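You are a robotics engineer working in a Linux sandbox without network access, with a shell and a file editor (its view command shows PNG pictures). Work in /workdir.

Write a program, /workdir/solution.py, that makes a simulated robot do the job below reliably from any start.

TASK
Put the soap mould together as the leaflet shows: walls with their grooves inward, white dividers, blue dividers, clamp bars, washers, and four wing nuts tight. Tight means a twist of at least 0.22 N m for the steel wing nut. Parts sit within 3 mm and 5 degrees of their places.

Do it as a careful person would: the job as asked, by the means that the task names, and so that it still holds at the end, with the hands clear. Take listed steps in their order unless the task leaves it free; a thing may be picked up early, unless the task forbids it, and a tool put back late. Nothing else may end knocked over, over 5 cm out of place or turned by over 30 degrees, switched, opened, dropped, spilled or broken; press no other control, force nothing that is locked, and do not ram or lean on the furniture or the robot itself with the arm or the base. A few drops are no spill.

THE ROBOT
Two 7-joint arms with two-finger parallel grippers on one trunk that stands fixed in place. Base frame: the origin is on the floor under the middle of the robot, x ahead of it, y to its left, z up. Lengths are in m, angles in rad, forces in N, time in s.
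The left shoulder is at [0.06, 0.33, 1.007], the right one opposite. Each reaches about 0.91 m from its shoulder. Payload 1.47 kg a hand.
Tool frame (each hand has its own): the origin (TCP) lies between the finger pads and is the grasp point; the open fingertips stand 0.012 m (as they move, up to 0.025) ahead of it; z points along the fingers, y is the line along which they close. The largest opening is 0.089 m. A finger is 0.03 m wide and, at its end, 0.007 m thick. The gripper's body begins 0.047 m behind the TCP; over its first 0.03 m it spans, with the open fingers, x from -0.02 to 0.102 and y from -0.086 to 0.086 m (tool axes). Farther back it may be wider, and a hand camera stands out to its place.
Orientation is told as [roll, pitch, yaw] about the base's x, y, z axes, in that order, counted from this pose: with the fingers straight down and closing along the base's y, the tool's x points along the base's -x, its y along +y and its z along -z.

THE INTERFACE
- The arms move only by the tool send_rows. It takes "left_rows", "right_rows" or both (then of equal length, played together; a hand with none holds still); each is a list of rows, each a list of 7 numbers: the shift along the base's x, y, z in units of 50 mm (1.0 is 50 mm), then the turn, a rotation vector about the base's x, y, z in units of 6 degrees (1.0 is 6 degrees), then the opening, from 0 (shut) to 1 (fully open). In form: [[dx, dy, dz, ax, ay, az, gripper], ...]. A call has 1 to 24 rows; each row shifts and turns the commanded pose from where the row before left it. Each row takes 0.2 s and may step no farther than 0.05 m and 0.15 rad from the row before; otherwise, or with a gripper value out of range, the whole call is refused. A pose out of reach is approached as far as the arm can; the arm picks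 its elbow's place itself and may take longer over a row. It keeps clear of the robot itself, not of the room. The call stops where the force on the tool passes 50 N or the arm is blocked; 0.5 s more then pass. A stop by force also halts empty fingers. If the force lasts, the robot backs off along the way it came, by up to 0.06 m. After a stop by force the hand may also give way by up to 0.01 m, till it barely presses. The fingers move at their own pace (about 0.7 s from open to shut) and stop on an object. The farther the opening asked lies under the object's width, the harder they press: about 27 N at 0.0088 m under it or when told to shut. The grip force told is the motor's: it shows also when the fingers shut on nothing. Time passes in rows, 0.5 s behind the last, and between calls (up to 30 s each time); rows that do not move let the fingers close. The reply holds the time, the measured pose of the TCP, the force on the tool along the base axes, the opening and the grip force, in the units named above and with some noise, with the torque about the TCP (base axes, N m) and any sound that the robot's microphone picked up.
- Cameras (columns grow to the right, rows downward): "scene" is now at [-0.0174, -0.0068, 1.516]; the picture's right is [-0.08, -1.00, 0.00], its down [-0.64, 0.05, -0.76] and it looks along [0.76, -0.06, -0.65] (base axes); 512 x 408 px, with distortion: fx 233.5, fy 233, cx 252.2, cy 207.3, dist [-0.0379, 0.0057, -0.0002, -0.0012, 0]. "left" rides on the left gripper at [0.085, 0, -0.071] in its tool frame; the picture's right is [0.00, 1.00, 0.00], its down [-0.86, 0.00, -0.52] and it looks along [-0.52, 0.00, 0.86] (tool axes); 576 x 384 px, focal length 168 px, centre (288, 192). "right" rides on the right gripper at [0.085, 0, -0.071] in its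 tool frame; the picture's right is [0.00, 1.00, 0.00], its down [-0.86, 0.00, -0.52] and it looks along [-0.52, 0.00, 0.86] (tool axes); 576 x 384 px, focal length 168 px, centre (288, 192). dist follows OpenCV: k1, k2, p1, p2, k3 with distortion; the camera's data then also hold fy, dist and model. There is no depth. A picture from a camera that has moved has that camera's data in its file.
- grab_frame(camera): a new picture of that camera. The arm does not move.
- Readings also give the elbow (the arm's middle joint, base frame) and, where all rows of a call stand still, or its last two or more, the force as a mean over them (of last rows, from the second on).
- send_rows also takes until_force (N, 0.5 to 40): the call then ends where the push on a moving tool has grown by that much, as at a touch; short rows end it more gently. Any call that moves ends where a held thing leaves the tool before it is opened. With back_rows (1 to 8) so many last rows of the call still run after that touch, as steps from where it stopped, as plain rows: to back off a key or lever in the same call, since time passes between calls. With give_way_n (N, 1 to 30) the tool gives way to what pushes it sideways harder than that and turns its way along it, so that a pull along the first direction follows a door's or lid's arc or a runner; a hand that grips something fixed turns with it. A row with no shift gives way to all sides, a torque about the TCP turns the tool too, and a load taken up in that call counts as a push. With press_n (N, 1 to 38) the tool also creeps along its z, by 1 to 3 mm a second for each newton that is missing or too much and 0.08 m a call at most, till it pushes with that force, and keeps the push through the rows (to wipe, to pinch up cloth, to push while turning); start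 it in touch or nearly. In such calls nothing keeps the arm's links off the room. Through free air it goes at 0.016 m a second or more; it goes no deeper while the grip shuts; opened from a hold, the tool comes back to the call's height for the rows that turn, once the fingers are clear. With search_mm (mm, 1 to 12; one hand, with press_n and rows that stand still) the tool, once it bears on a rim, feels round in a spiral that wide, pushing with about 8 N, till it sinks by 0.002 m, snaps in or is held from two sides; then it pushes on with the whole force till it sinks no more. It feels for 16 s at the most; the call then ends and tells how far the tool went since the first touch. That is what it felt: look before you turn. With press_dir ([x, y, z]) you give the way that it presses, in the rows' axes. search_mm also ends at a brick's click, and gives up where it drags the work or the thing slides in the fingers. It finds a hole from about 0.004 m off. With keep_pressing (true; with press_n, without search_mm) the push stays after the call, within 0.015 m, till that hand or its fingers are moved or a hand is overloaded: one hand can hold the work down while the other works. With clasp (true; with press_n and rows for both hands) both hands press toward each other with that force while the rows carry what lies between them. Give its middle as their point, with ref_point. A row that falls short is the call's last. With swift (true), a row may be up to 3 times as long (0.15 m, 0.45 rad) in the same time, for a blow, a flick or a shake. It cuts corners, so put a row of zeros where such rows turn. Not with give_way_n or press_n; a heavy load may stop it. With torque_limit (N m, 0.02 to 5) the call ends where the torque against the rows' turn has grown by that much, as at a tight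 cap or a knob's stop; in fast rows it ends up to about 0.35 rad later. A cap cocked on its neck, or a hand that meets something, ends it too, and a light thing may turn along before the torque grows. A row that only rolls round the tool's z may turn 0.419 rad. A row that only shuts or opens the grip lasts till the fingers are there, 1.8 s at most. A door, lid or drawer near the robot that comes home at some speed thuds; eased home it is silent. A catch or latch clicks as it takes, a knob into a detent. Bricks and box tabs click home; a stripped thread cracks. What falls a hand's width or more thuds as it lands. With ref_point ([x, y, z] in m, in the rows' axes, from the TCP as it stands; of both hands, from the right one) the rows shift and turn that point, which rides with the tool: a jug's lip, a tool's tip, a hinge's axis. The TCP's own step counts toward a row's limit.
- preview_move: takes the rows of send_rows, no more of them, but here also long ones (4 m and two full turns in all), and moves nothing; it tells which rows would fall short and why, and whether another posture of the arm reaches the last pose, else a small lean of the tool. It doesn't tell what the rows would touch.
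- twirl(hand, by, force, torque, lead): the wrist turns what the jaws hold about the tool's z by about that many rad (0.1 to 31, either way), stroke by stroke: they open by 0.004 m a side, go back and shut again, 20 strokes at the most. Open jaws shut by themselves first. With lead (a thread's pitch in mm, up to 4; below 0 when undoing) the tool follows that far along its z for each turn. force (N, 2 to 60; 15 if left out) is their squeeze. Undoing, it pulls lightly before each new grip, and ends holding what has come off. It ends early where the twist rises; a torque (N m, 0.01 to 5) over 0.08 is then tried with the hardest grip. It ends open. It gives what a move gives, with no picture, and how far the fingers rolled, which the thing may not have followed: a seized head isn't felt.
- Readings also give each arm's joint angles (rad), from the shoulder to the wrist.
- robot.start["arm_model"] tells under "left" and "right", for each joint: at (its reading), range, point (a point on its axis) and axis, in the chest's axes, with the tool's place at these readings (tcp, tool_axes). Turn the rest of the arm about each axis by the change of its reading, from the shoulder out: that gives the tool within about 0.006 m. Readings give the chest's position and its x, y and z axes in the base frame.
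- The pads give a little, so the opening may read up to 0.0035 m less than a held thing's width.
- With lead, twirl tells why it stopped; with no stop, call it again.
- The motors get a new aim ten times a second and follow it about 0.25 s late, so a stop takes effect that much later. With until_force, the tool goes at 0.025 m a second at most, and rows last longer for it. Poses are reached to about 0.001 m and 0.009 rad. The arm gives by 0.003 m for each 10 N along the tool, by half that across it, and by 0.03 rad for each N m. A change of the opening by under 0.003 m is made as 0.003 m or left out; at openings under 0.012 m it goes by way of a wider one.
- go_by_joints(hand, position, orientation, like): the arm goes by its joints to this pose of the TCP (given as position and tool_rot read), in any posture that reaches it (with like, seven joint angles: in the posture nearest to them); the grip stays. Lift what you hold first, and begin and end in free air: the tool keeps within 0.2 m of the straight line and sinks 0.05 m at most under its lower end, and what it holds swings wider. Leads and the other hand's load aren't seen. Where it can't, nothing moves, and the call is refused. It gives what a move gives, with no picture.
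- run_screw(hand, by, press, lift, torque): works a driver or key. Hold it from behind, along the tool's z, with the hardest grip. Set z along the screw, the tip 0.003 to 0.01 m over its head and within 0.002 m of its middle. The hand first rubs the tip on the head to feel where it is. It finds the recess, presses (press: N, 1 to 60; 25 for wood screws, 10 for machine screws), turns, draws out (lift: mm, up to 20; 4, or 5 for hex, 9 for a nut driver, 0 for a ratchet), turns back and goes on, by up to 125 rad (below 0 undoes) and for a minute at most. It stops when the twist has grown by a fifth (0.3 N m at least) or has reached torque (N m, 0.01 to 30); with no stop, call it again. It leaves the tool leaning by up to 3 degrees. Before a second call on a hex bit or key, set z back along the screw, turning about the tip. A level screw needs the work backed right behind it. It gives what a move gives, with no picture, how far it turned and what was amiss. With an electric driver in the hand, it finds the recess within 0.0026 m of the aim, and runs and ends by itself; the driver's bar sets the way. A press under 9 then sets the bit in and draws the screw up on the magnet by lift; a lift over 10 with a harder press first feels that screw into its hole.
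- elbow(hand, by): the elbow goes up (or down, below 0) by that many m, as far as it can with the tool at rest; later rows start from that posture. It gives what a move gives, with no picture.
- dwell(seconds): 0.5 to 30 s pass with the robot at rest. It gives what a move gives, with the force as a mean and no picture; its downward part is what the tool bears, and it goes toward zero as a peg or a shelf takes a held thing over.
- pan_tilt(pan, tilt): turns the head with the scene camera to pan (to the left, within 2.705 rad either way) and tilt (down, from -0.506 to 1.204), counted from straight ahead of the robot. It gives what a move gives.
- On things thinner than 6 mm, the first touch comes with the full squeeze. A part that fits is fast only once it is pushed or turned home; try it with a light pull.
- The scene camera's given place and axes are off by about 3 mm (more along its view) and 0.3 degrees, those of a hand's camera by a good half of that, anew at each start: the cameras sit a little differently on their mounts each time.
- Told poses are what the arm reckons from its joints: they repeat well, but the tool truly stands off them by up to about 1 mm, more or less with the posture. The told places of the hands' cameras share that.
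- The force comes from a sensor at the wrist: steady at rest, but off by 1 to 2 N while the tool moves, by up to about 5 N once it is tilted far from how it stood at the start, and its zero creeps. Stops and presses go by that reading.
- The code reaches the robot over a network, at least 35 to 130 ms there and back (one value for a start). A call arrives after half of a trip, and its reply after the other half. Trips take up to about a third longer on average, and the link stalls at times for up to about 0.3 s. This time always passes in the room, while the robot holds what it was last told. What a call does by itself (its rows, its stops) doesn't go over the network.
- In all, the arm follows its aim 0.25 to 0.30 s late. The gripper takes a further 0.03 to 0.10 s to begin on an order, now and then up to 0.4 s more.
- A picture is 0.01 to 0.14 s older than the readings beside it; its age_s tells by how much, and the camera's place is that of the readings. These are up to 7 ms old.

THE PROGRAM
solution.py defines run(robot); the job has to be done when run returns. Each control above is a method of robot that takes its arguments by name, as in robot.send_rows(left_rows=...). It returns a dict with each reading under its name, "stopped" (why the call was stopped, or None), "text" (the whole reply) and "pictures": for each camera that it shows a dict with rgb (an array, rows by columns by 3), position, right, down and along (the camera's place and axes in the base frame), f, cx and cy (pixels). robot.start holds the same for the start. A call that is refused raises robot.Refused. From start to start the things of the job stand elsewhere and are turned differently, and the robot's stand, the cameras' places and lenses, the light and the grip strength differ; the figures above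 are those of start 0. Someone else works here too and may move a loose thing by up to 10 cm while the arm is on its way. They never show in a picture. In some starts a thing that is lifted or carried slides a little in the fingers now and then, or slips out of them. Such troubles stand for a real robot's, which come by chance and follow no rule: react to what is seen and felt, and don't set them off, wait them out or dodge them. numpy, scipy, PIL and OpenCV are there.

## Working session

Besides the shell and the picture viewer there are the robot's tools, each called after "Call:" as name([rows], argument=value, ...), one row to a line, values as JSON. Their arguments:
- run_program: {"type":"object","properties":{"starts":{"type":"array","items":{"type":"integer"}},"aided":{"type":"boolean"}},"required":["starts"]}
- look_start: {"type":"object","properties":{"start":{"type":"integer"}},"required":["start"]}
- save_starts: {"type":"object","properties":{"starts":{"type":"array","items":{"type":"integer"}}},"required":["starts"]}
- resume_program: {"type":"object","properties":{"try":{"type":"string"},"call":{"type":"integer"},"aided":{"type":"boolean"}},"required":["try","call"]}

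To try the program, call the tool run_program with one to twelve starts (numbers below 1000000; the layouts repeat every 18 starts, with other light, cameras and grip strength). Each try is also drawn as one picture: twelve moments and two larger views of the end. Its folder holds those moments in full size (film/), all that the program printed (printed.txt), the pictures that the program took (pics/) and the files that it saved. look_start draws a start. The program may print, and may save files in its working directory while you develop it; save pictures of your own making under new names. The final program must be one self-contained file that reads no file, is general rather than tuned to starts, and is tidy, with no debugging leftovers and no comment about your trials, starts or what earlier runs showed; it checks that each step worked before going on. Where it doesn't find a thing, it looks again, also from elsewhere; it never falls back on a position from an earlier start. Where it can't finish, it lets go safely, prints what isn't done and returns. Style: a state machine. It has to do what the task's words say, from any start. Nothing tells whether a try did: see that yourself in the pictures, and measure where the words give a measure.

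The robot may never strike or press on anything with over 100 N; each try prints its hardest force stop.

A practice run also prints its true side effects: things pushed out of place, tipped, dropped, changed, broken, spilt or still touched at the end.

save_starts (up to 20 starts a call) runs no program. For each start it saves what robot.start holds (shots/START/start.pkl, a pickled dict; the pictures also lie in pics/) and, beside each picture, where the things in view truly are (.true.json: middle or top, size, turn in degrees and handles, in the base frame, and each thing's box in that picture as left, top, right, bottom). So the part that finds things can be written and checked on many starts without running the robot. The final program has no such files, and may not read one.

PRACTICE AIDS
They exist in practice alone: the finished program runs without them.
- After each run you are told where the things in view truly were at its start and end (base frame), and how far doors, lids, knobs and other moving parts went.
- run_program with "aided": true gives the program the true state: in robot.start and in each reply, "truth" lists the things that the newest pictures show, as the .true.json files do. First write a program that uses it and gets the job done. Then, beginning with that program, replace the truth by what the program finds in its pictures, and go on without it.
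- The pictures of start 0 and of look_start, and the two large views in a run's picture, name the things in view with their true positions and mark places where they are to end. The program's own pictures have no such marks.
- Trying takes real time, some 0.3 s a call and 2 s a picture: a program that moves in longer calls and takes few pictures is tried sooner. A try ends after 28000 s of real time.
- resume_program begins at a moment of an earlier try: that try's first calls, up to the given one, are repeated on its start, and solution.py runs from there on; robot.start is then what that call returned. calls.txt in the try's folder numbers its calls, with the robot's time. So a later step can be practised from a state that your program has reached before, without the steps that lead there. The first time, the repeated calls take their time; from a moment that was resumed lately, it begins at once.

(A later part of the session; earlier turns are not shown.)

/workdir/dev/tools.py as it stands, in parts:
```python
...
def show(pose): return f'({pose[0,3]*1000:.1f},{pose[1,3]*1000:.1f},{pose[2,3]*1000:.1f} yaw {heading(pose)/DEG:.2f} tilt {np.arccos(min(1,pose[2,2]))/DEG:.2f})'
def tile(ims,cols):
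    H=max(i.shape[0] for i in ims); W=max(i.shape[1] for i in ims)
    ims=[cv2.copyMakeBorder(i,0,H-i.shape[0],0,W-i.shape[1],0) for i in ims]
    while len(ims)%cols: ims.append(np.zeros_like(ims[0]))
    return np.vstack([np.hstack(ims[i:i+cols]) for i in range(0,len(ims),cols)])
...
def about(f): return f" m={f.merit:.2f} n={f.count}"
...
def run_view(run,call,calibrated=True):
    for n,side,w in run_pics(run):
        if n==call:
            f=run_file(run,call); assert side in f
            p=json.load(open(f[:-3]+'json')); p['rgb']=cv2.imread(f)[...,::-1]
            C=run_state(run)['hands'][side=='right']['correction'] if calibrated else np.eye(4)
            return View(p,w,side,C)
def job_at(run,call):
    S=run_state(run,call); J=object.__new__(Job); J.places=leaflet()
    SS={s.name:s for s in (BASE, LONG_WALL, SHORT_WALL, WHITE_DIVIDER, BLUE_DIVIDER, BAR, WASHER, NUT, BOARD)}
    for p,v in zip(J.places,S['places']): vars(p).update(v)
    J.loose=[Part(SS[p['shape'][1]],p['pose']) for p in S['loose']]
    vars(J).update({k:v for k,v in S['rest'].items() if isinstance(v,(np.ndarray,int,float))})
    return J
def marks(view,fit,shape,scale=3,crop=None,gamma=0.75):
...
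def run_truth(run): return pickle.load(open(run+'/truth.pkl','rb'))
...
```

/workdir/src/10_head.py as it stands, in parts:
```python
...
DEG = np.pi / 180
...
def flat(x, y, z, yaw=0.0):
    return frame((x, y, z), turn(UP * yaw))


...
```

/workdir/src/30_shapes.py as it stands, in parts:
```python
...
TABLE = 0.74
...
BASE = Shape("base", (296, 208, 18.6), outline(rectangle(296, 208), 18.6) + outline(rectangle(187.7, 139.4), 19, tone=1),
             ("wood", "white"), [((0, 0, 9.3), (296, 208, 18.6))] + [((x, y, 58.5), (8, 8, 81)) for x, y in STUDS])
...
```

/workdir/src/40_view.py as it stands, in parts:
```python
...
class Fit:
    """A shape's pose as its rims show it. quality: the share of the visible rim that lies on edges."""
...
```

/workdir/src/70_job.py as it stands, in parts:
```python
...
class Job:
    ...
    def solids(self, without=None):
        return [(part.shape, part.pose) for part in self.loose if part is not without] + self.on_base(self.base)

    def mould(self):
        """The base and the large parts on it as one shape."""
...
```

```bash
cd /workdir && sed -n 330,800p src/70_job.py; cat dev/hooks.py dev/tools.py; cat build.py
```

```text
        note("  gripped", round(hand.width, 4), brief(inverse(part.pose @ grip) @ hand.pose), hand.force)  #DEV
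        if not hand.holds(thickness):
            raise Trouble(f"the fingers did not get the {part.shape.name}")
        centred = hand.pose @ inverse(grip)
        along = apply(inverse(centred), part.pose[:3, 3])[0]
        part.pose = flat(*centred[:2, 3], part.pose[2, 3], heading(centred)) @ flat(along, 0, 0)
        self.held = inverse(hand.pose) @ part.pose
        self.loose.remove(part)
        low = raised(hand.aim, 0.02)
        if follow({hand: hand.path(low, 0.005, spin=0.0) + hand.path(raised(hand.aim, LIFT), 0.015, spin=0.0, start=low)}):
            raise Trouble(f"the {part.shape.name} did not come up")
        return self.insert if self.place else self.set_aside

    def carry(self, pose):
        """Bring the held part to a pose in free air."""
        goal = pose @ inverse(self.held)
        self.hand.travel(goal, FREE_AIR + goal[2, 3] - pose[2, 3], 0.03)
        self.feel_held()

    def feel_held(self):
        if not self.hand.holds(HOLDS[self.part.shape][0]):
            raise Trouble(f"the {self.part.shape.name} slipped out of the fingers")

    def let_go(self):
        self.hand.grip(self.plan.opening)
        self.held = None
        self.hand.rise()
        self.hand.opening = 0.06

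    def set_down(self, pose):
        hand = self.hand
        self.carry(raised(pose, 0.045))
        stopped = hand.trim(raised(pose, -4 * MM) @ inverse(self.held), 0.004, until_force=9)
        note("  set down", stopped, brief(inverse(pose) @ hand.pose @ self.held), hand.force)  #DEV
        self.let_go()
        self.loose.append(self.part)
        self.sight_part(pose)

    def set_aside(self):
        self.set_down(self.plan.target)
        return self.survey if self.setbacks else self.clear_way

    def true_place(self, nominal):
        """A place's pose, moved to suit the grooves as the walls really stand."""
        wall = {SHORT_WALL: LONG_WALL, WHITE_DIVIDER: SHORT_WALL, BLUE_DIVIDER: LONG_WALL}.get(self.place.shape)
        if not wall:
            return nominal
        ends = []
        for end in apply(nominal, [(side * self.place.shape.size[0] / 2, 0, 0) for side in (-1, 1)]):
            mate = min((place for place in self.places if place.shape is wall), key=lambda place: np.linalg.norm(place.seat[:3, 3] - end))
            ends.append(apply(mate.seat @ inverse(mate.poses[0]), end))
        span = ends[1] - ends[0]
        return flat(*(ends[0] + span / 2), np.arctan2(span[1], span[0]))

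    def insert(self):
        """Line the held part up over its place."""
        hand, part, place = self.hand, self.part, self.place
        if part.shape is NUT:
            nominal = min(place.poses, key=lambda pose: abs(hand.wrist_angle(self.base @ pose @ inverse(self.held)) - 305 * DEG))
        else:
            nominal = min(place.poses, key=lambda pose: abs(wrap(heading(self.base @ pose) - heading(self.plan.target))))
        self.carry(raised(self.base @ nominal, place.entry - nominal[2, 3] + (0.012 if part.shape.small else SAG)))
        self.sight_mould([hand.look()], [(part.shape, hand.pose @ self.held)])
        self.target, self.tries = self.true_place(nominal), 0
        return self.start_thread if part.shape is NUT else self.lower

    def touch_down(self, height, step, force):
        """Lower the held part toward a height over its place; after a miss, a little to one side. Returns the height reached."""
        hand, place = self.hand, self.base @ self.target
        if self.tries == len(FEEL_AROUND):
            raise Trouble(f"the {self.place.name} does not go in")
        goal = place @ flat(*FEEL_AROUND[self.tries], height) @ inverse(self.held)
        if self.tries:
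            hand.shift(5 * MM * UP)
        hand.move(frame((*goal[:2, 3], hand.aim[2, 3]), goal[:3, :3]))
        note("  hover", brief(inverse(place) @ hand.pose @ self.held), hand.force)  #DEV
        stopped = hand.trim(goal, step, until_force=force)
        note("  down", stopped, brief(inverse(place) @ hand.pose @ self.held), hand.force)  #DEV
        self.tries += 1
        self.feel_held()
        return (hand.pose @ self.held)[2, 3] - place[2, 3]

    def lower(self):
        """Lower the part in. It is home if it stops well under the rims that it could have landed on."""
        if self.touch_down(-2.5 * MM, 0.003, 7) > min(0.023, 0.62 * (self.place.entry - self.target[2, 3])):
            return self.lower
        self.hand.look()  #DEV
        self.let_go()
        return self.check

    def check(self):
        """See from two sides that the part sits in its place."""
        x, y, _ = apply(self.base, 0.6 * self.target[:3, 3])
        views = [self.hand.look_from(overhead(x + 0.02 + aside, y + aside, 0.99, 15 * DEG)) for aside in (-0.035, 0.035)]
        self.sight_mould(views, [(self.place.shape, self.base @ self.target)])
        if not self.is_seated(views, self.place, self.target) and self.place.shape is not NUT:
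            raise Trouble(f"the {self.place.name} does not sit right")
        for place in self.places:       # the parts shift in their play as others go in
            if place.seat is not None and not place.shape.small and place is not self.place:
                self.is_seated(views, place, place.seat)
        self.target, self.setbacks = None, 0
        return self.choose

    # ----- states: a wing nut

    def start_thread(self):
        """Set the nut on its stud, turn it under a light push, and try it with a light pull."""
        hand, place = self.hand, self.place
        height = self.touch_down(4 * MM, 0.0015, 3)
        if 9.7 * MM < height < 11.8 * MM and self.tries < 4:     # it stands on the stud's end
            return self.start_thread
        hand.spin(90 * DEG - hand.wrist_angle(hand.aim), 0.3, press_n=4)
        before = hand.position[2]
        note("  turned", brief(inverse(self.base @ self.target) @ hand.pose @ self.held), hand.force)  #DEV
        hand.shift(8 * MM * UP, 0.001, until_force=7)
        note("  pulled", brief(inverse(self.base @ self.target) @ hand.pose @ self.held), hand.force)  #DEV
        hand.aim = hand.pose
        if hand.position[2] - before > 2.5 * MM:
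            return self.start_thread
        hand.grip(CLEAR_OF_WINGS)
        self.held, place.seat, place.hand = None, self.target, hand
        hand.aim = hand.pose
        hand.trim(tool(apply(self.base @ self.target, (FINGERTIP + 3.5 * MM) * UP), tool_yaw(hand.aim)), 0.003)
        return self.turn_nut

    def return_to_nut(self):
        place, hand = self.place, self.use(self.place.hand)
        hand.opening = CLEAR_OF_WINGS
        self.sight_mould([hand.look_from(raised(self.base @ place.hold, 0.035))])
        if hand.trim(self.base @ place.hold, 0.005, until_force=5):
            raise Trouble(f"the fingers met something at the {place.name}")
        self.target = place.seat
        return self.tighten if place.tightenings else self.turn_nut

    def grip_nut(self):
        """Shut the jaws on the nut's hub, after turning back half a turn if the wrist nears its end."""
        hand, place = self.hand, self.place
        if hand.wrist_angle(hand.aim) < 125 * DEG:
            if hand.opening < CLEAR_OF_WINGS:
                hand.grip(CLEAR_OF_WINGS)
            hand.spin(np.pi, 0.4)
        if hand.opening:
            hand.grip(0.0)
        if not hand.holds(HOLDS[NUT][0]):
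            raise Trouble(f"the fingers did not get the {place.name}")

    def twist_nut(self, angle, swing, **stops):
        hand, place = self.hand, self.place
        before = hand.wrist_angle(hand.pose)
        stopped = hand.spin(-angle, swing, **stops)
        place.turned += before - hand.wrist_angle(hand.pose)
        place.hold = inverse(self.base) @ hand.aim
        return stopped

    def turn_nut(self):
        """Run the nut down by one stroke."""
        if self.place.turned > 12 * 2 * np.pi:
            raise Trouble(f"the {self.place.name} does not tighten")
        self.grip_nut()
        seated = self.twist_nut(self.hand.wrist_angle(self.hand.aim) - 90 * DEG, 0.14, torque_limit=0.16)
        return self.tighten if seated else self.turn_nut

    def tighten(self):
        """Turn the nut on in small steps until the twist that it takes is well over the one asked."""
        hand, place = self.hand, self.place
        self.grip_nut()
        while hand.wrist_angle(hand.aim) > 60 * DEG:
            self.twist_nut(3 * DEG, 0.02)
            note("   twist", place.name, hand.reading("ft_torque")[2], round(place.turned / DEG), round(hand.width, 4))  #DEV
            if hand.twist_holds(TIGHT):
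                place.tightenings += 1
                hand.grip(CLEAR_OF_WINGS)
                hand.rise(0.04)
                return self.check if place.tightenings == 1 else self.choose
        return self.turn_nut

    # ----- states: the end, and setbacks

    def push_back(self):
        """Slide the finished mould back to where its base stood."""
        if np.linalg.norm(self.base[:2, 3] - self.home[:2, 3]) < 0.025:
            return None
        stations, _, room = plan_way(self.home, [self.base], self.fixed_outlines(), [])
        note("way back", [show(pose) for pose in stations], round(room, 4))  #DEV
        self.slide(stations[-2::-1])
        return self.push_back

    def recover(self):
        """Put back what is still held, lift the hands clear and look at everything afresh."""
        if self.held is not None and self.hand.holds(HOLDS[self.part.shape][0]):
            self.target = None
            self.set_down(self.part.pose)
        self.held = None
        for hand in self.hands:
            if hand.position[2] < HAND_HEIGHT:
                if hand.opening == 0:
                    hand.grip(hand.width + FINGER_ROOM)
                hand.rise(HAND_HEIGHT - hand.position[2])
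        return self.survey

    def finish(self):
        """Let go of anything held, take the hands away and tell what is not done."""
        if self.held is not None:
            with contextlib.suppress(Trouble):
                self.hand.shift((TABLE - (self.hand.pose @ self.held)[2, 3]) * UP, 0.005, until_force=4)
                self.let_go()
        for hand in self.hands:
            with contextlib.suppress(Trouble):
                if hand.opening == 0:
                    hand.grip(hand.width + FINGER_ROOM)
                hand.stand_by()
        undone = [place.name for place in self.places if not place.done]
        print("Not done: " + ", ".join(undone) + "." if undone else "The mould is together and its four wing nuts are tight.")


def run(robot):
    Job(robot).run()


import pickle, base64, time as _time
_LOG = open("log.txt", "w"); _STATE = {}; _TRUTH = {}
_now = [0.0, 0]
def note(*a):
    print(f"[{_now[1]} {_now[0]:.0f}s]", *[np.round(x * 1.0, 2).tolist() if isinstance(x, np.ndarray) else x for x in a], file=_LOG, flush=True)
def show(p): return f"({p[0,3]*1000:.1f},{p[1,3]*1000:.1f},{p[2,3]*1000:.1f} {heading(p)/DEG:.2f})"
def brief(p):
    r = Rotation.from_matrix(p[:3, :3]).as_rotvec() / DEG
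    return f"<{p[0,3]*1000:.1f},{p[1,3]*1000:.1f},{p[2,3]*1000:.1f} r {r[0]:.1f},{r[1]:.1f},{r[2]:.2f}>"
def about(f): return f" m={f.merit:.2f} n={f.count}"
_TR = open("trace.txt", "w")
def trace(link, control, arguments, reply):
    _now[:] = reply.get("time", _now[0]), link.count
    print(link.count, control, {k: (len(v) if "rows" in k and isinstance(v, list) else v) for k, v in arguments.items()}, "=>", reply["text"].replace("\n", " | "), file=_TR, flush=True)
    if reply.get("truth") and control == "grab_frame":
        _TRUTH[link.count] = reply["truth"], {k: v for k, v in link.readings.items() if k not in ("pictures", "truth", "text")}
        pickle.dump(_TRUTH, open("truth.pkl", "wb"))
    if reply.get("stopped") and "until_force" not in arguments: note("  stop:", reply["stopped"])
    for line in reply["text"].split("\n"):
        if "sound" in line.lower() or "heard" in line.lower(): note("  ", line)
_SHAPES = {s.name: s for s in (BASE, LONG_WALL, SHORT_WALL, WHITE_DIVIDER, BLUE_DIVIDER, BAR, WASHER, NUT, BOARD)}
def _pack(job, x):
    if isinstance(x, Shape): return ("@shape", x.name)
    if isinstance(x, Hand): return ("@hand", x.side)
    if isinstance(x, Place): return ("@place", job.places.index(x))
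    if isinstance(x, Part): return ("@loose", job.loose.index(x)) if x in job.loose else ("@part", _pack(job, vars(x)))
    if isinstance(x, Plan): return ("@plan", _pack(job, vars(x)))
    if isinstance(x, dict): return {k: _pack(job, v) for k, v in x.items()}
    if isinstance(x, list): return [_pack(job, v) for v in x]
    return x
def _unpack(job, x):
    if isinstance(x, tuple) and x and isinstance(x[0], str) and x[0][:1] == "@":
        if x[0] == "@shape": return _SHAPES[x[1]]
        if x[0] == "@hand": return getattr(job, x[1])
        if x[0] == "@place": return job.places[x[1]]
        if x[0] == "@loose": return job.loose[x[1]]
        o = object.__new__(Part if x[0] == "@part" else Plan); vars(o).update(_unpack(job, x[1])); return o
    if isinstance(x, dict): return {k: _unpack(job, v) for k, v in x.items()}
    if isinstance(x, list): return [_unpack(job, v) for v in x]
    return x
def checkpoint(job, state):
    note("STATE", state.__name__)
    if state.__name__ == "turn_nut" and job.place.turned > 0: return
    s = dict(state=state.__name__, loose=[_pack(job, vars(p)) for p in job.loose],
             places=[_pack(job, {k: v for k, v in vars(p).items() if k not in ("shape", "poses", "entry", "name")}) for p in job.places],
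             hands=[{k: v for k, v in vars(h).items() if k != "link"} for h in job.hands],
             rest=_pack(job, {k: v for k, v in vars(job).items() if k not in ("link", "left", "right", "hands", "places", "loose", "views")}))
    _STATE[job.link.count] = pickle.dumps(s)
    pickle.dump(_STATE, open("states.pkl", "wb"))
def restore(job):
    if not RESUME: return None
    s = pickle.loads(base64.b64decode(RESUME))
    job.loose = [Part(**_unpack(job, p)) for p in s["loose"]]
    for p, v in zip(job.places, s["places"]): vars(p).update(_unpack(job, v))
    for h, v in zip(job.hands, s["hands"]): vars(h).update(v)
    vars(job).update(_unpack(job, s["rest"]))
    return getattr(job, RESUME_STATE or s["state"])
import glob,pickle,json,os,sys
_src=''.join(open(f).read() for f in sorted(glob.glob('/workdir/src/*.py')))
exec(compile(_src,'src','exec'),globals())
np.set_printoptions(precision=2,suppress=True,linewidth=180)
SH={'mould base':'BASE','long mould wall':'LONG_WALL','short mould wall':'SHORT_WALL','long white divider':'WHITE_DIVIDER','short blue divider':'BLUE_DIVIDER','clamp bar':'BAR','thick washer':'WASHER'}
def truth(start):
    T={}
    for f in glob.glob(f'/workdir/shots/{start%18}/pics/*.true.json'):
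        for t in json.load(open(f))['things']: T[(t['name'],tuple(t['centre']))]=t
    return [(globals()[SH[t['name']]],flat(*t['centre'][:2],t['foot_top_z'][0],t['yaw']*DEG)) for t in T.values() if SH.get(t['name']) in globals()]
def overlay(view,items,scale=3,solids=(),crop=None,gamma=0.75):
    im=np.uint8(255*(np.clip(view.image,0,255)[...,::-1]/255)**gamma)
    im=cv2.resize(im,None,fx=scale,fy=scale,interpolation=cv2.INTER_CUBIC)
    for shape,pose in items:
        P=apply(pose,shape.points); seen=view.sees(P,[s for s in solids if s[1] is not pose])
        for uv in view.project(P[seen]) if seen.any() else []:
            cv2.circle(im,tuple(np.int32(np.round(((uv+0.5)*scale-0.5)*8))),8,(255,0,255),-1,cv2.LINE_AA,3)
    if crop: im=im[crop[1]*scale:crop[3]*scale,crop[0]*scale:crop[2]*scale]
    return im
def show(pose): return f'({pose[0,3]*1000:.1f},{pose[1,3]*1000:.1f},{pose[2,3]*1000:.1f} yaw {heading(pose)/DEG:.2f} tilt {np.arccos(min(1,pose[2,2]))/DEG:.2f})'
def tile(ims,cols):
    H=max(i.shape[0] for i in ims); W=max(i.shape[1] for i in ims)
    ims=[cv2.copyMakeBorder(i,0,H-i.shape[0],0,W-i.shape[1],0) for i in ims]
    while len(ims)%cols: ims.append(np.zeros_like(ims[0]))
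    return np.vstack([np.hstack(ims[i:i+cols]) for i in range(0,len(ims),cols)])
CALL0=0
def note(*a): print(*a)
def trace(*a): pass
def brief(p):
    r = Rotation.from_matrix(p[:3, :3]).as_rotvec() / DEG
    return f"<{p[0,3]*1000:.1f},{p[1,3]*1000:.1f},{p[2,3]*1000:.1f} r {r[0]:.1f},{r[1]:.1f},{r[2]:.2f}>"
def about(f): return f" m={f.merit:.2f} n={f.count}"
def run_pics(run):
    import re
    return [(int(m[1]),m[2],float(m[3])) for m in re.finditer(r'pic (\d+) (\w+) ([-\d.e]+)',open(run+'/log.txt').read())]
def run_state(run,call=None):
    S=pickle.load(open(run+'/states.pkl','rb')); k=max(c for c in S if call is None or c<=call)
    return pickle.loads(S[k])
def run_file(run,call):
    files=sorted((f for f in glob.glob(f'{run}/pics/*.png') if not os.path.basename(f).startswith('000')),key=lambda f:int(os.path.basename(f).split('_')[0]))
    P=run_pics(run); files=files[-len(P):]
    return files[[n for n,_,_ in P].index(call)]
def run_view(run,call,calibrated=True):
    for n,side,w in run_pics(run):
        if n==call:
            f=run_file(run,call); assert side in f
            p=json.load(open(f[:-3]+'json')); p['rgb']=cv2.imread(f)[...,::-1]
            C=run_state(run)['hands'][side=='right']['correction'] if calibrated else np.eye(4)
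            return View(p,w,side,C)
def job_at(run,call):
    S=run_state(run,call); J=object.__new__(Job); J.places=leaflet()
    SS={s.name:s for s in (BASE, LONG_WALL, SHORT_WALL, WHITE_DIVIDER, BLUE_DIVIDER, BAR, WASHER, NUT, BOARD)}
    for p,v in zip(J.places,S['places']): vars(p).update(v)
    J.loose=[Part(SS[p['shape'][1]],p['pose']) for p in S['loose']]
    vars(J).update({k:v for k,v in S['rest'].items() if isinstance(v,(np.ndarray,int,float))})
    return J
def marks(view,fit,shape,scale=3,crop=None,gamma=0.75):
    im=overlay(view,[],scale,gamma=gamma)
    for r in fit.rims[:1]:
        o,s=r.edges(0.6)
        for uv,a,b,h in zip(r.pixels,o,s,r.hue):
            c=(0,255,0) if abs(a)<0.9 and b>0.25 and h>0.3 else (255,0,0) if h<=0.3 else (0,0,255)
            cv2.circle(im,tuple(np.int32(np.round(((uv+0.5)*scale-0.5)*8))),12,c,-1,cv2.LINE_AA,3)
    if crop: im=im[crop[1]*scale:crop[3]*scale,crop[0]*scale:crop[2]*scale]
    return im
def run_truth(run): return pickle.load(open(run+'/truth.pkl','rb'))
def hand_pose(readings,side):
    return frame(readings[side+'_position'],Rotation.from_euler('xyz',readings[side+'_tool_rot']).as_matrix()@POINTING_DOWN)
"""build.py final | build.py dev [extra.py] [run_folder call [state]]"""
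import sys,glob,pickle,base64,re
src=''.join(open(f).read() for f in sorted(glob.glob('/workdir/src/*.py')))
a=sys.argv[1:]
if a[0]=='final':
    src=''.join(l for l in src.splitlines(True) if '#DEV' not in l)
else:
    a=a[1:]; extra=''
    if a and a[0].endswith('.py'): extra=open(a.pop(0)).read()
    res,call,state=None,0,None
    if a:
        call=int(a[1]); res=base64.b64encode(pickle.load(open(a[0]+'/states.pkl','rb'))[call]).decode(); state=a[2] if len(a)>2 else None
    src+=open('/workdir/dev/hooks.py').read()+f'\nRESUME={res!r}\nCALL0={call}\nRESUME_STATE={state!r}\n'+extra
open('/workdir/solution.py','w').write(src); compile(src,'solution.py','exec'); print(len(src.splitlines()),'lines')
```

```bash
cd /workdir && ls runs/ | tail -30; W=170 ./lg 018_start46 60
```

```text
006_start19
006_start27
006_start34
007_start18
007_start19
007_start27
008_start18
008_start19
008_start27
009_start18
010_start18
011_start18
012_start18
013_start18
014_start18
015_start18
016_start18
016_start19
016_start20
016_start27
017_start38
017_start39
017_start40
017_start41
017_start42
017_start43
018_start44
018_start45
018_start46
018_start47
[101 239s]   set down touch@13 <-0.5,0.7,-0.4 r 0.0,0.0,0.07> [-0.7, 0.3, 0.2]
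[104 242s]   seen <-0.3,0.5,0.0 r 0.0,0.0,-0.06>  m=0.93 n=96
[106 245s] untwist left [0.428, -0.255, -0.693, 2.236, -0.187, 1.11, -0.168] [-0.304, -0.194, -0.019, 2.239, -0.002, 1.094, -0.323] <0.1,-0.4,0.0 r -0.2,0.1,0.06>
[127 270s] untwist right [0.4, -0.253, -0.674, 2.238, -0.171, 1.11, -0.183] [-0.309, -0.194, -0.014, 2.238, -0.002, 1.098, -0.321] <-0.2,-0.1,-0.0 r 0.0,-0.1,0.02>
[131 275s] survey (763.2,-62.5,740.0 -85.93) m=0.56 n=1304
[131 275s] mould (763.2,-62.5,740.0 -85.95) moved <0.0,0.0,0.0 r 0.0,0.0,-0.02>  m=0.57 n=1307
[131 275s] way ['(763.2,-62.5,740.0 -85.95)', '(727.2,-20.0,740.0 -90.00)', '(523.0,-10.0,740.0 -90.00)'] [0.0, 0.0, 0.0, 1.0, 0.0, 0.0] 0.02
[131 275s] pick clamp bar (577.3,-33.2,740.0 98.79) right grip <0.0,0.0,28.0 r 180.0,-0.0,0.00> to (580.0,-590.0,740.0 -90.00) 4.6 0.045
[133 309s]   seen <0.7,-0.3,0.0 r 0.0,0.0,-0.23>  m=0.89 n=96
[135 311s]   seen <0.3,0.0,0.0 r 0.0,0.0,-0.10>  m=0.74 n=96
[137 314s]   gripped 0.032 <-0.4,-0.0,0.2 r -0.0,0.2,0.10> [-1.0, 0.0, 0.4]
[138 316s]   stop: stopped in row 8 (right hand): the held thing left the tool; the commanded pose is now the measured one
[138 316s] TROUBLE the clamp bar did not come up
[163 347s] survey (763.3,-62.7,740.0 -86.00) m=0.57 n=1304
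[163 347s] mould (763.3,-62.6,740.0 -86.06) moved <-0.1,0.1,0.0 r 0.0,0.0,-0.06>  m=0.56 n=1305
[163 347s] way ['(763.3,-62.6,740.0 -86.06)', '(727.3,-20.0,740.0 -90.00)', '(523.0,-10.0,740.0 -90.00)'] [0.0, 0.0, 0.0, 1.0, 0.0, 0.0] 0.02
[163 347s] pick clamp bar (584.1,-34.2,740.0 98.86) right grip <0.0,0.0,28.0 r 180.0,-0.0,0.00> to (580.0,-590.0,740.0 -90.00) 4.6 0.045
[165 381s]   seen <0.7,-0.2,0.0 r 0.0,0.0,-0.06>  m=0.92 n=96
[167 383s]   seen <0.1,-0.2,0.0 r 0.0,0.0,-0.10>  m=0.73 n=96
[169 386s]   gripped 0.032 <0.5,-0.3,0.1 r 0.0,0.1,-0.23> [-0.6, 0.7, 0.1]
[173 399s]   set down None <0.3,0.6,-0.7 r 0.2,-0.1,0.01> [-1.1, -0.3, 5.3]
[176 403s]   seen <0.7,0.4,0.0 r 0.0,0.0,-0.25>  m=0.89 n=96
[178 406s] untwist left [0.754, -0.372, -0.977, 2.231, -0.332, 1.147, -0.054] [-0.312, -0.195, -0.01, 2.241, -0.003, 1.096, -0.323] <0.4,0.1,-0.2 r 0.1,-0.0,-0.00>
[199 430s] untwist right [0.548, -0.281, -0.805, 2.231, -0.22, 1.122, -0.145] [-0.321, -0.192, -0.002, 2.239, 0.002, 1.096, -0.328] <-0.2,0.4,0.1 r 0.0,0.1,-0.26>
[203 436s] survey (763.4,-62.5,740.0 -86.07) m=0.55 n=1311
[203 436s] mould (763.2,-62.5,740.0 -86.03) moved <0.0,-0.2,0.0 r 0.0,0.0,0.04>  m=0.54 n=1312
[203 436s] way ['(763.2,-62.5,740.0 -86.03)', '(727.2,-20.0,740.0 -90.00)', '(523.0,-10.0,740.0 -90.00)'] [0.0, 0.0, 0.0, 0.0, 0.0, 0.0] 0.02
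[206 473s] mould (760.9,-65.0,740.0 -86.29) moved <2.3,-2.4,0.0 r 0.0,0.0,-0.26>  m=0.99 n=182
[210 479s] mould (760.5,-63.9,740.0 -86.42) moved <-1.1,-0.4,0.0 r 0.0,0.0,-0.13>  m=0.43 n=304
[210 479s] TROUBLE the mould is not where it was
[234 510s] untwist right [0.394, -0.253, -0.667, 2.239, -0.173, 1.108, -0.182] [-0.3, -0.194, -0.021, 2.241, -0.002, 1.094, -0.323] <0.2,-0.2,0.2 r 0.1,0.1,-0.18>
[238 514s] survey (763.0,-62.8,740.0 -85.86) m=0.55 n=1264
[238 514s] mould (763.3,-62.8,740.0 -85.97) moved <0.0,0.3,0.0 r 0.0,0.0,-0.11>  m=0.55 n=1270
[238 514s] way ['(763.3,-62.8,740.0 -85.97)', '(727.2,-20.0,740.0 -90.00)', '(523.0,-10.0,740.0 -90.00)'] [0.0, 0.0, 0.0, 0.0, 0.0, 0.0] 0.02
[241 550s] untwist left [0.635, -0.307, -0.881, 2.229, -0.258, 1.129, -0.105] [-0.304, -0.192, -0.017, 2.238, -0.003, 1.096, -0.318] <0.2,0.2,-0.0 r -0.0,-0.1,-0.03>
[243 554s] mould (760.7,-64.8,740.0 -86.31) moved <1.8,-2.8,0.0 r 0.0,0.0,-0.34>  m=0.99 n=180
[247 560s] mould (760.4,-63.0,740.0 -86.20) moved <-1.8,-0.2,0.0 r 0.0,0.0,0.11>  m=0.49 n=305
[247 560s] TROUBLE the mould is not where it was
[271 591s] untwist right [0.445, -0.267, -0.714, 2.241, -0.195, 1.107, -0.166] [-0.311, -0.192, -0.01, 2.239, -0.003, 1.094, -0.323] <0.2,-0.0,0.3 r -0.1,-0.1,-0.18>
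[275 596s] survey (763.1,-62.6,740.0 -85.90) m=0.56 n=1311
[275 596s] mould (763.4,-62.5,740.0 -86.04) moved <-0.0,0.3,0.0 r 0.0,0.0,-0.14>  m=0.56 n=1314
[275 596s] way ['(763.4,-62.5,740.0 -86.04)', '(727.3,-20.0,740.0 -90.00)', '(523.0,-10.0,740.0 -90.00)'] [0.0, 0.0, 0.0, 0.0, 0.0, 0.0] 0.02
[278 634s] mould (761.0,-64.8,740.0 -86.31) moved <2.1,-2.5,0.0 r 0.0,0.0,-0.27>  m=0.99 n=181
[282 639s] mould (760.7,-65.5,740.0 -86.40) moved <0.7,-0.4,0.0 r 0.0,0.0,-0.09>  m=0.50 n=304
[282 639s] TROUBLE the mould is not where it was
[306 670s] untwist right [0.396, -0.248, -0.67, 2.236, -0.168, 1.112, -0.182] [-0.302, -0.194, -0.021, 2.239, 0.0, 1.098, -0.321] <-0.2,-0.3,0.1 r 0.1,0.0,0.01>
[310 675s] survey (763.1,-62.6,740.0 -85.87) m=0.55 n=1301
[310 675s] mould (763.4,-62.5,740.0 -86.04) moved <-0.1,0.4,0.0 r 0.0,0.0,-0.17>  m=0.55 n=1304
[310 675s] way ['(763.4,-62.5,740.0 -86.04)', '(727.3,-20.0,740.0 -90.00)', '(523.0,-10.0,740.0 -90.00)'] [0.0, 0.0, 0.0, 0.0, 0.0, 0.0] 0.02
[313 711s] untwist left [0.672, -0.332, -0.911, 2.234, -0.284, 1.126, -0.086] [-0.312, -0.194, -0.009, 2.241, 0.0, 1.094, -0.321] <0.1,0.4,0.2 r -0.1,0.0,-0.01>
[315 715s] mould (760.8,-64.9,740.0 -86.34) moved <2.3,-2.8,0.0 r 0.0,0.0,-0.30>  m=0.99 n=180
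[319 721s] mould (760.6,-64.9,740.0 -86.28) moved <-0.0,-0.2,0.0 r 0.0,0.0,0.06>  m=0.41 n=302
[319 721s] TROUBLE the mould is not where it was
[343 751s] untwist right [0.4, -0.248, -0.674, 2.234, -0.168, 1.114, -0.18] [-0.311, -0.194, -0.012, 2.243, 0.0, 1.091, -0.321] <0.1,0.1,0.9 r 0.0,0.3,0.03>
[347 756s] survey (763.4,-62.5,740.0 -86.01) m=0.58 n=1296
[347 756s] mould (763.6,-62.4,740.0 -86.14) moved <-0.1,0.2,0.0 r 0.0,0.0,-0.13>  m=0.58 n=1302
[347 756s] way ['(763.6,-62.4,740.0 -86.14)', '(727.5,-20.0,740.0 -90.00)', '(523.0,-10.0,740.0 -90.00)'] [0.0, 0.0, 0.0, 0.0, 0.0, 0.0] 0.02
[350 793s] mould (760.8,-65.1,740.0 -86.33) moved <2.4,-3.0,0.0 r 0.0,0.0,-0.18>  m=0.99 n=180
[354 799s] mould (761.0,-65.2,740.0 -86.46) moved <0.1,0.2,0.0 r 0.0,0.0,-0.13>  m=0.49 n=303
[354 799s] TROUBLE the mould is not where it was
```

```bash
cd /workdir && W=170 ./lg 018_start47 45; grep -n "calibrated" runs/01[5-8]*/log.txt
```

```text
[804 1459s]   seated near left wing nut <-0.5,-0.9,0.9 r 0.0,0.0,0.00>  m=0.81 n=88
[806 1463s] mould (523.1,-14.9,740.0 -89.57) moved <-0.1,-1.0,0.0 r 0.0,0.0,0.14>  m=0.86 n=338
[809 1468s]    twist far right wing nut 0.67 1985 0.0155
[813 1472s]        [0.67, 0.49, 0.43, 0.43, 0.39]
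[817 1477s] mould (523.4,-14.8,740.0 -89.72) moved <-0.1,0.3,0.0 r 0.0,0.0,-0.15>  m=0.79 n=348
[820 1482s]    twist far left wing nut 0.59 2022 0.0155
[824 1486s]        [0.59, 0.44, 0.39, 0.32, 0.27]
[828 1493s] mould (523.2,-14.9,740.0 -89.70) moved <0.1,-0.2,0.0 r 0.0,0.0,0.02>  m=0.83 n=513
[832 1500s]    twist near right wing nut 0.65 2147 0.0155
[836 1504s]        [0.65, 0.47, 0.43, 0.34, 0.26]
[840 1509s] mould (523.1,-15.0,740.0 -89.87) moved <0.1,-0.2,0.0 r 0.0,0.0,-0.17>  m=0.72 n=349
[843 1513s]    twist near left wing nut 0.55 1977 0.0152
[847 1517s]        [0.55, 0.48, 0.38, 0.24, 0.44]
[849 1520s] way back ['(773.6,-46.9,740.0 -86.93)', '(736.1,-20.0,740.0 -89.87)', '(523.1,-15.0,740.0 -89.87)'] 0.02
[852 1528s] mould (522.9,-14.8,740.0 -89.82) moved <-0.3,-0.2,0.0 r 0.0,0.0,0.06>  m=0.92 n=668
[856 1533s] mould (523.1,-15.1,740.0 -89.87) moved <0.3,0.2,0.0 r 0.0,0.0,-0.05>  m=0.68 n=1263
[861 1551s] slid None [-6.8, 3.3, -1.3] [-3.2, 1.4, 0.4]
[866 1560s] mould (768.9,-46.7,740.0 -86.78) moved <1.8,-1.2,0.0 r 0.0,0.0,0.26>  m=0.36 n=654
[866 1560s] TROUBLE the mould is not where it was
[889 1587s] survey (769.1,-46.5,740.0 -86.87) m=0.36 n=3492
[889 1587s] mould (769.1,-46.6,740.0 -86.85) moved <0.0,-0.0,0.0 r 0.0,0.0,0.02>  m=0.37 n=3523
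[889 1587s] TROUBLE the mould is not where it was
[905 1610s] untwist left [0.888, -0.503, -0.681, 2.59, -0.665, 0.665, 0.688] [0.173, -0.405, 0.016, 2.627, -0.122, 0.543, 0.279] <0.8,-0.3,0.1 r -0.1,0.1,0.22>
[912 1621s] untwist right [0.77, -0.374, -0.991, 2.231, -0.335, 1.141, -0.044] [-0.312, -0.194, -0.007, 2.241, -0.003, 1.091, -0.318] <0.4,-0.4,0.2 r -0.2,0.0,-0.05>
[916 1626s] survey (769.3,-46.4,740.0 -86.78) m=0.36 n=3415
[916 1626s] mould (769.4,-46.4,740.0 -86.77) moved <-0.0,0.1,0.0 r 0.0,0.0,0.01>  m=0.36 n=3405
[916 1626s] TROUBLE the mould is not where it was
[937 1655s] untwist right [0.398, -0.248, -0.67, 2.234, -0.171, 1.112, -0.182] [-0.314, -0.192, -0.007, 2.238, -0.002, 1.094, -0.323] <0.5,0.0,-0.1 r -0.0,0.1,-0.18>
[941 1660s] survey (769.2,-46.4,740.0 -86.84) m=0.38 n=3191
[941 1660s] mould (769.2,-46.4,740.0 -86.85) moved <0.0,-0.0,0.0 r 0.0,0.0,-0.01>  m=0.38 n=3185
[941 1660s] TROUBLE the mould is not where it was
[943 1668s] untwist left [0.635, -0.311, -0.88, 2.232, -0.264, 1.127, -0.11] [-0.318, -0.19, -0.003, 2.236, -0.002, 1.1, -0.323] <0.2,0.1,-0.2 r 0.0,-0.1,0.11>
[964 1690s] untwist right [0.415, -0.253, -0.684, 2.234, -0.182, 1.112, -0.175] [-0.305, -0.194, -0.016, 2.239, -0.002, 1.096, -0.323] <0.2,-0.2,-0.1 r 0.1,0.0,-0.03>
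[968 1695s] survey (769.3,-46.4,740.0 -86.82) m=0.37 n=3521
[968 1695s] mould (769.3,-46.4,740.0 -86.82) moved <0.0,0.0,0.0 r 0.0,0.0,0.00>  m=0.37 n=3524
[968 1695s] TROUBLE the mould is not where it was
[989 1723s] untwist right [0.417, -0.253, -0.689, 2.234, -0.175, 1.114, -0.183] [-0.302, -0.19, -0.021, 2.238, -0.002, 1.098, -0.326] <0.5,0.1,0.3 r 0.1,-0.1,-0.26>
[993 1728s] survey (769.1,-46.4,740.0 -86.83) m=0.36 n=3513
[993 1728s] mould (769.1,-46.4,740.0 -86.83) moved <0.0,-0.0,0.0 r 0.0,0.0,-0.00>  m=0.36 n=3506
[993 1728s] TROUBLE the mould is not where it was
[995 1736s] untwist left [0.82, -0.401, -1.028, 2.225, -0.372, 1.161, -0.019] [-0.302, -0.194, -0.017, 2.239, -0.009, 1.096, -0.314] <-0.3,0.1,0.2 r 0.3,-0.2,-0.12>
[1016 1759s] untwist right [0.419, -0.251, -0.689, 2.234, -0.178, 1.114, -0.175] [-0.311, -0.194, -0.01, 2.241, -0.002, 1.093, -0.319] <0.3,0.2,0.6 r -0.0,0.2,0.06>
[1020 1764s] survey (769.3,-46.5,740.0 -86.83) m=0.39 n=3419
[1020 1764s] mould (769.3,-46.5,740.0 -86.83) moved <0.0,0.0,0.0 r 0.0,0.0,-0.00>  m=0.39 n=3415
[1020 1764s] TROUBLE the mould is not where it was
runs/016_start18/log.txt:23:[38 64s] calibrated left <1.1,-0.6,-2.1 r -0.1,-0.1,-0.01> 0.99
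runs/016_start18/log.txt:28:[47 84s] calibrated right <-0.0,-1.5,4.3 r -0.0,0.1,0.18> 0.94
runs/016_start19/log.txt:23:[38 66s] calibrated left <-0.8,0.6,-3.3 r 0.0,-0.0,0.17> 0.99
runs/016_start19/log.txt:28:[47 86s] calibrated right <-2.0,-0.6,2.0 r -0.0,0.3,-0.12> 0.94
runs/016_start20/log.txt:23:[38 64s] calibrated left <0.4,-0.7,0.2 r -0.0,-0.1,0.07> 0.96
runs/016_start20/log.txt:29:[49 86s] calibrated right <-0.3,0.9,-0.0 r -0.1,0.0,0.12> 0.9
runs/016_start27/log.txt:23:[38 64s] calibrated left <0.7,-0.5,-0.4 r 0.1,-0.1,-0.15> 0.85
runs/016_start27/log.txt:29:[49 84s] calibrated right <-0.6,-2.3,-0.3 r -0.1,0.1,0.15> 0.94
runs/017_start38/log.txt:23:[38 64s] calibrated left <1.6,-0.4,-2.6 r -0.1,-0.1,0.05> 0.95
runs/017_start38/log.txt:29:[49 85s] calibrated right <-0.2,0.2,0.4 r 0.1,0.0,-0.15> 0.96
runs/017_start39/log.txt:23:[38 64s] calibrated left <2.1,0.2,1.6 r -0.0,0.0,0.07> 0.96
runs/017_start39/log.txt:29:[49 87s] calibrated right <0.3,-0.6,-1.5 r -0.1,0.1,0.05> 0.96
runs/017_start40/log.txt:23:[38 66s] calibrated left <0.9,1.5,-4.1 r 0.1,-0.0,-0.29> 0.77
runs/017_start40/log.txt:29:[49 88s] calibrated right <0.0,0.2,-1.9 r -0.1,0.2,-0.41> 0.95
runs/017_start41/log.txt:23:[38 64s] calibrated left <1.1,-0.4,-1.8 r -0.1,0.0,-0.09> 0.92
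runs/017_start41/log.txt:29:[49 86s] calibrated right <-2.4,-0.8,-0.9 r 0.0,-0.0,0.09> 0.95
runs/017_start42/log.txt:23:[38 64s] calibrated left <-1.2,-0.2,-0.1 r -0.0,-0.2,0.02> 0.93
runs/017_start42/log.txt:29:[49 86s] calibrated right <1.2,-1.5,-0.8 r -0.0,0.0,-0.11> 0.96
runs/017_start43/log.txt:23:[38 67s] calibrated left <3.2,1.6,-2.0 r 0.0,-0.0,-0.15> 0.94
runs/017_start43/log.txt:29:[49 88s] calibrated right <0.4,-0.4,2.1 r -0.1,-0.3,0.21> 0.88
runs/018_start44/log.txt:23:[38 63s] calibrated left <-0.6,0.2,0.8 r 0.1,0.0,-0.13> 0.92
runs/018_start44/log.txt:28:[47 82s] calibrated right <0.4,-1.0,0.1 r 0.0,0.3,-0.17> 0.95
runs/018_start45/log.txt:23:[38 65s] calibrated left <0.1,0.2,-1.9 r 0.0,-0.1,0.03> 0.93
runs/018_start45/log.txt:28:[47 85s] calibrated right <-0.3,-0.2,0.9 r 0.1,-0.0,0.09> 0.97
runs/018_start46/log.txt:23:[38 66s] calibrated left <-0.5,0.9,2.5 r 0.0,0.0,-0.11> 0.97
runs/018_start46/log.txt:28:[47 85s] calibrated right <0.6,-2.9,1.3 r -0.0,-0.1,0.27> 0.9
runs/018_start47/log.txt:23:[38 62s] calibrated left <1.7,-0.1,1.1 r 0.1,-0.3,-0.02> 0.96
runs/018_start47/log.txt:29:[49 84s] calibrated right <-1.4,-1.9,1.4 r 0.1,0.1,-0.13> 0.95
```

```bash
cd /workdir && cat > /tmp/a.py <<'E'
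exec(open('/workdir/dev/tools.py').read())
run='runs/018_start46'
T=run_truth(run)
print([c for c in T if 200<c<215])
for c in (206,209,210):
    for t in T[c][0]['things'] if isinstance(T[c][0],dict) else T[c][0]:
        if 'base' in t['name']: print(c,t)
J=job_at(run,203)
ims=[]
for c in (206,209,210):
    v=run_view(run,c); f=Fit([v],J.mould(),J.base,J.solids())
    print(c,v.side,show(f.pose),about(f),f.shares)
    ims.append(marks(v,f,BASE,2))
cv2.imwrite('/tmp/o.png',tile(ims,2))
E
python /tmp/a.py
```

```text
[201, 203, 206, 209, 210]
206 {'name': 'mould base', 'centre': [0.761, -0.063, 0.789], 'size': [0.296, 0.208, 0.099], 'yaw': -86.0, 'tilt': 0, 'foot_top_z': [0.74, 0.839]}
209 {'name': 'mould base', 'centre': [0.761, -0.063, 0.789], 'size': [0.296, 0.208, 0.099], 'yaw': -86.0, 'tilt': 0, 'foot_top_z': [0.74, 0.839]}
210 {'name': 'mould base', 'centre': [0.761, -0.063, 0.789], 'size': [0.296, 0.208, 0.099], 'yaw': -86.0, 'tilt': 0, 'foot_top_z': [0.74, 0.839]}
206 left (760.9,-65.0,740.0 yaw -86.29 tilt 0.00)  m=0.99 n=182 [np.float64(0.989010989010989), np.float64(0.989247311827957)]
209 left (760.5,-65.4,740.0 yaw -86.40 tilt 0.00)  m=0.97 n=152 [np.float64(0.9534883720930233), np.float64(0.9852941176470589)]
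210 right (763.3,-62.9,740.0 yaw -86.19 tilt 0.00)  m=0.99 n=152 [np.float64(0.9882352941176471), np.float64(0.9855072463768116)]
```

```bash
cd /workdir && cat > /tmp/a.py <<'E'
exec(open('/workdir/dev/tools.py').read())
run='runs/018_start47'
T=run_truth(run)
for c in (852,866):
    for t in T[c][0]['things'] if isinstance(T[c][0],dict) else T[c][0]:
        print(c,t['name'],t['centre'],t['yaw'],t['tilt'])
J=job_at(run,849)
v=run_view(run,866)
ims=[]
for g in (flat(.7689,-.0467,TABLE,-86.78*DEG),flat(.775,-.0467,TABLE,-86.78*DEG)):
    J.base=g
    f=Fit([v],J.mould(),J.base,J.solids())
    print(show(f.pose),about(f),f.shares)
    ims.append(marks(v,f,BASE,4,crop=(150,40,430,300)))
cv2.imwrite('/tmp/o.png',tile(ims,2))
E
python /tmp/a.py
```

```text
852 mould base [0.524, -0.014, 0.789] -90.0 0
852 long mould wall [0.444, -0.014, 0.782] -90.0 0
852 short mould wall [0.524, 0.086, 0.782] 180.0 0
852 clamp bar [0.523, 0.103, 0.812] 180.0 0
852 long mould wall [0.604, -0.014, 0.782] 90.0 0
852 short mould wall [0.524, -0.114, 0.782] 0.0 0
852 clamp bar [0.524, -0.132, 0.812] 180.0 0
852 long white divider [0.5, -0.014, 0.787] 90.0 0
852 long white divider [0.548, -0.014, 0.787] 90.0 0
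852 short blue divider [0.524, 0.034, 0.787] 0.0 0
852 short blue divider [0.525, -0.014, 0.787] 0.0 0
852 short blue divider [0.525, -0.063, 0.787] 0.0 0
852 thick washer [0.444, -0.132, 0.824] -125.0 0
852 thick washer [0.444, 0.105, 0.824] -106.0 0
852 thick washer [0.604, 0.104, 0.824] -97.0 0
852 thick washer [0.603, -0.132, 0.824] -97.0 0
866 mould base [0.775, -0.045, 0.789] -87.0 0
866 long mould wall [0.695, -0.05, 0.782] -87.0 0
866 short mould wall [0.77, 0.054, 0.782] -177.0 0
866 clamp bar [0.768, 0.072, 0.812] -177.0 0
866 long mould wall [0.855, -0.042, 0.782] 93.0 0
866 short mould wall [0.78, -0.146, 0.782] 3.0 0
866 clamp bar [0.781, -0.164, 0.812] -177.0 0
866 long white divider [0.751, -0.047, 0.787] 93.0 0
866 long white divider [0.799, -0.044, 0.787] 93.0 0
866 short blue divider [0.772, 0.002, 0.787] 3.0 0
866 short blue divider [0.775, -0.045, 0.787] 3.0 0
866 short blue divider [0.778, -0.094, 0.787] 3.0 0
866 thick washer [0.701, -0.167, 0.824] -123.0 0
866 thick washer [0.689, 0.069, 0.824] -103.0 0
866 thick washer [0.849, 0.076, 0.824] -94.0 0
866 thick washer [0.86, -0.159, 0.824] -94.0 0
(768.8,-46.7,740.0 yaw -86.77 tilt 0.00)  m=0.37 n=649 [np.float64(0.6853932584269663), np.float64(0.05084745762711865)]
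(773.8,-46.4,740.0 yaw -86.87 tilt 0.00)  m=0.87 n=685 [np.float64(0.8793565683646113), np.float64(0.856687898089172)]
```

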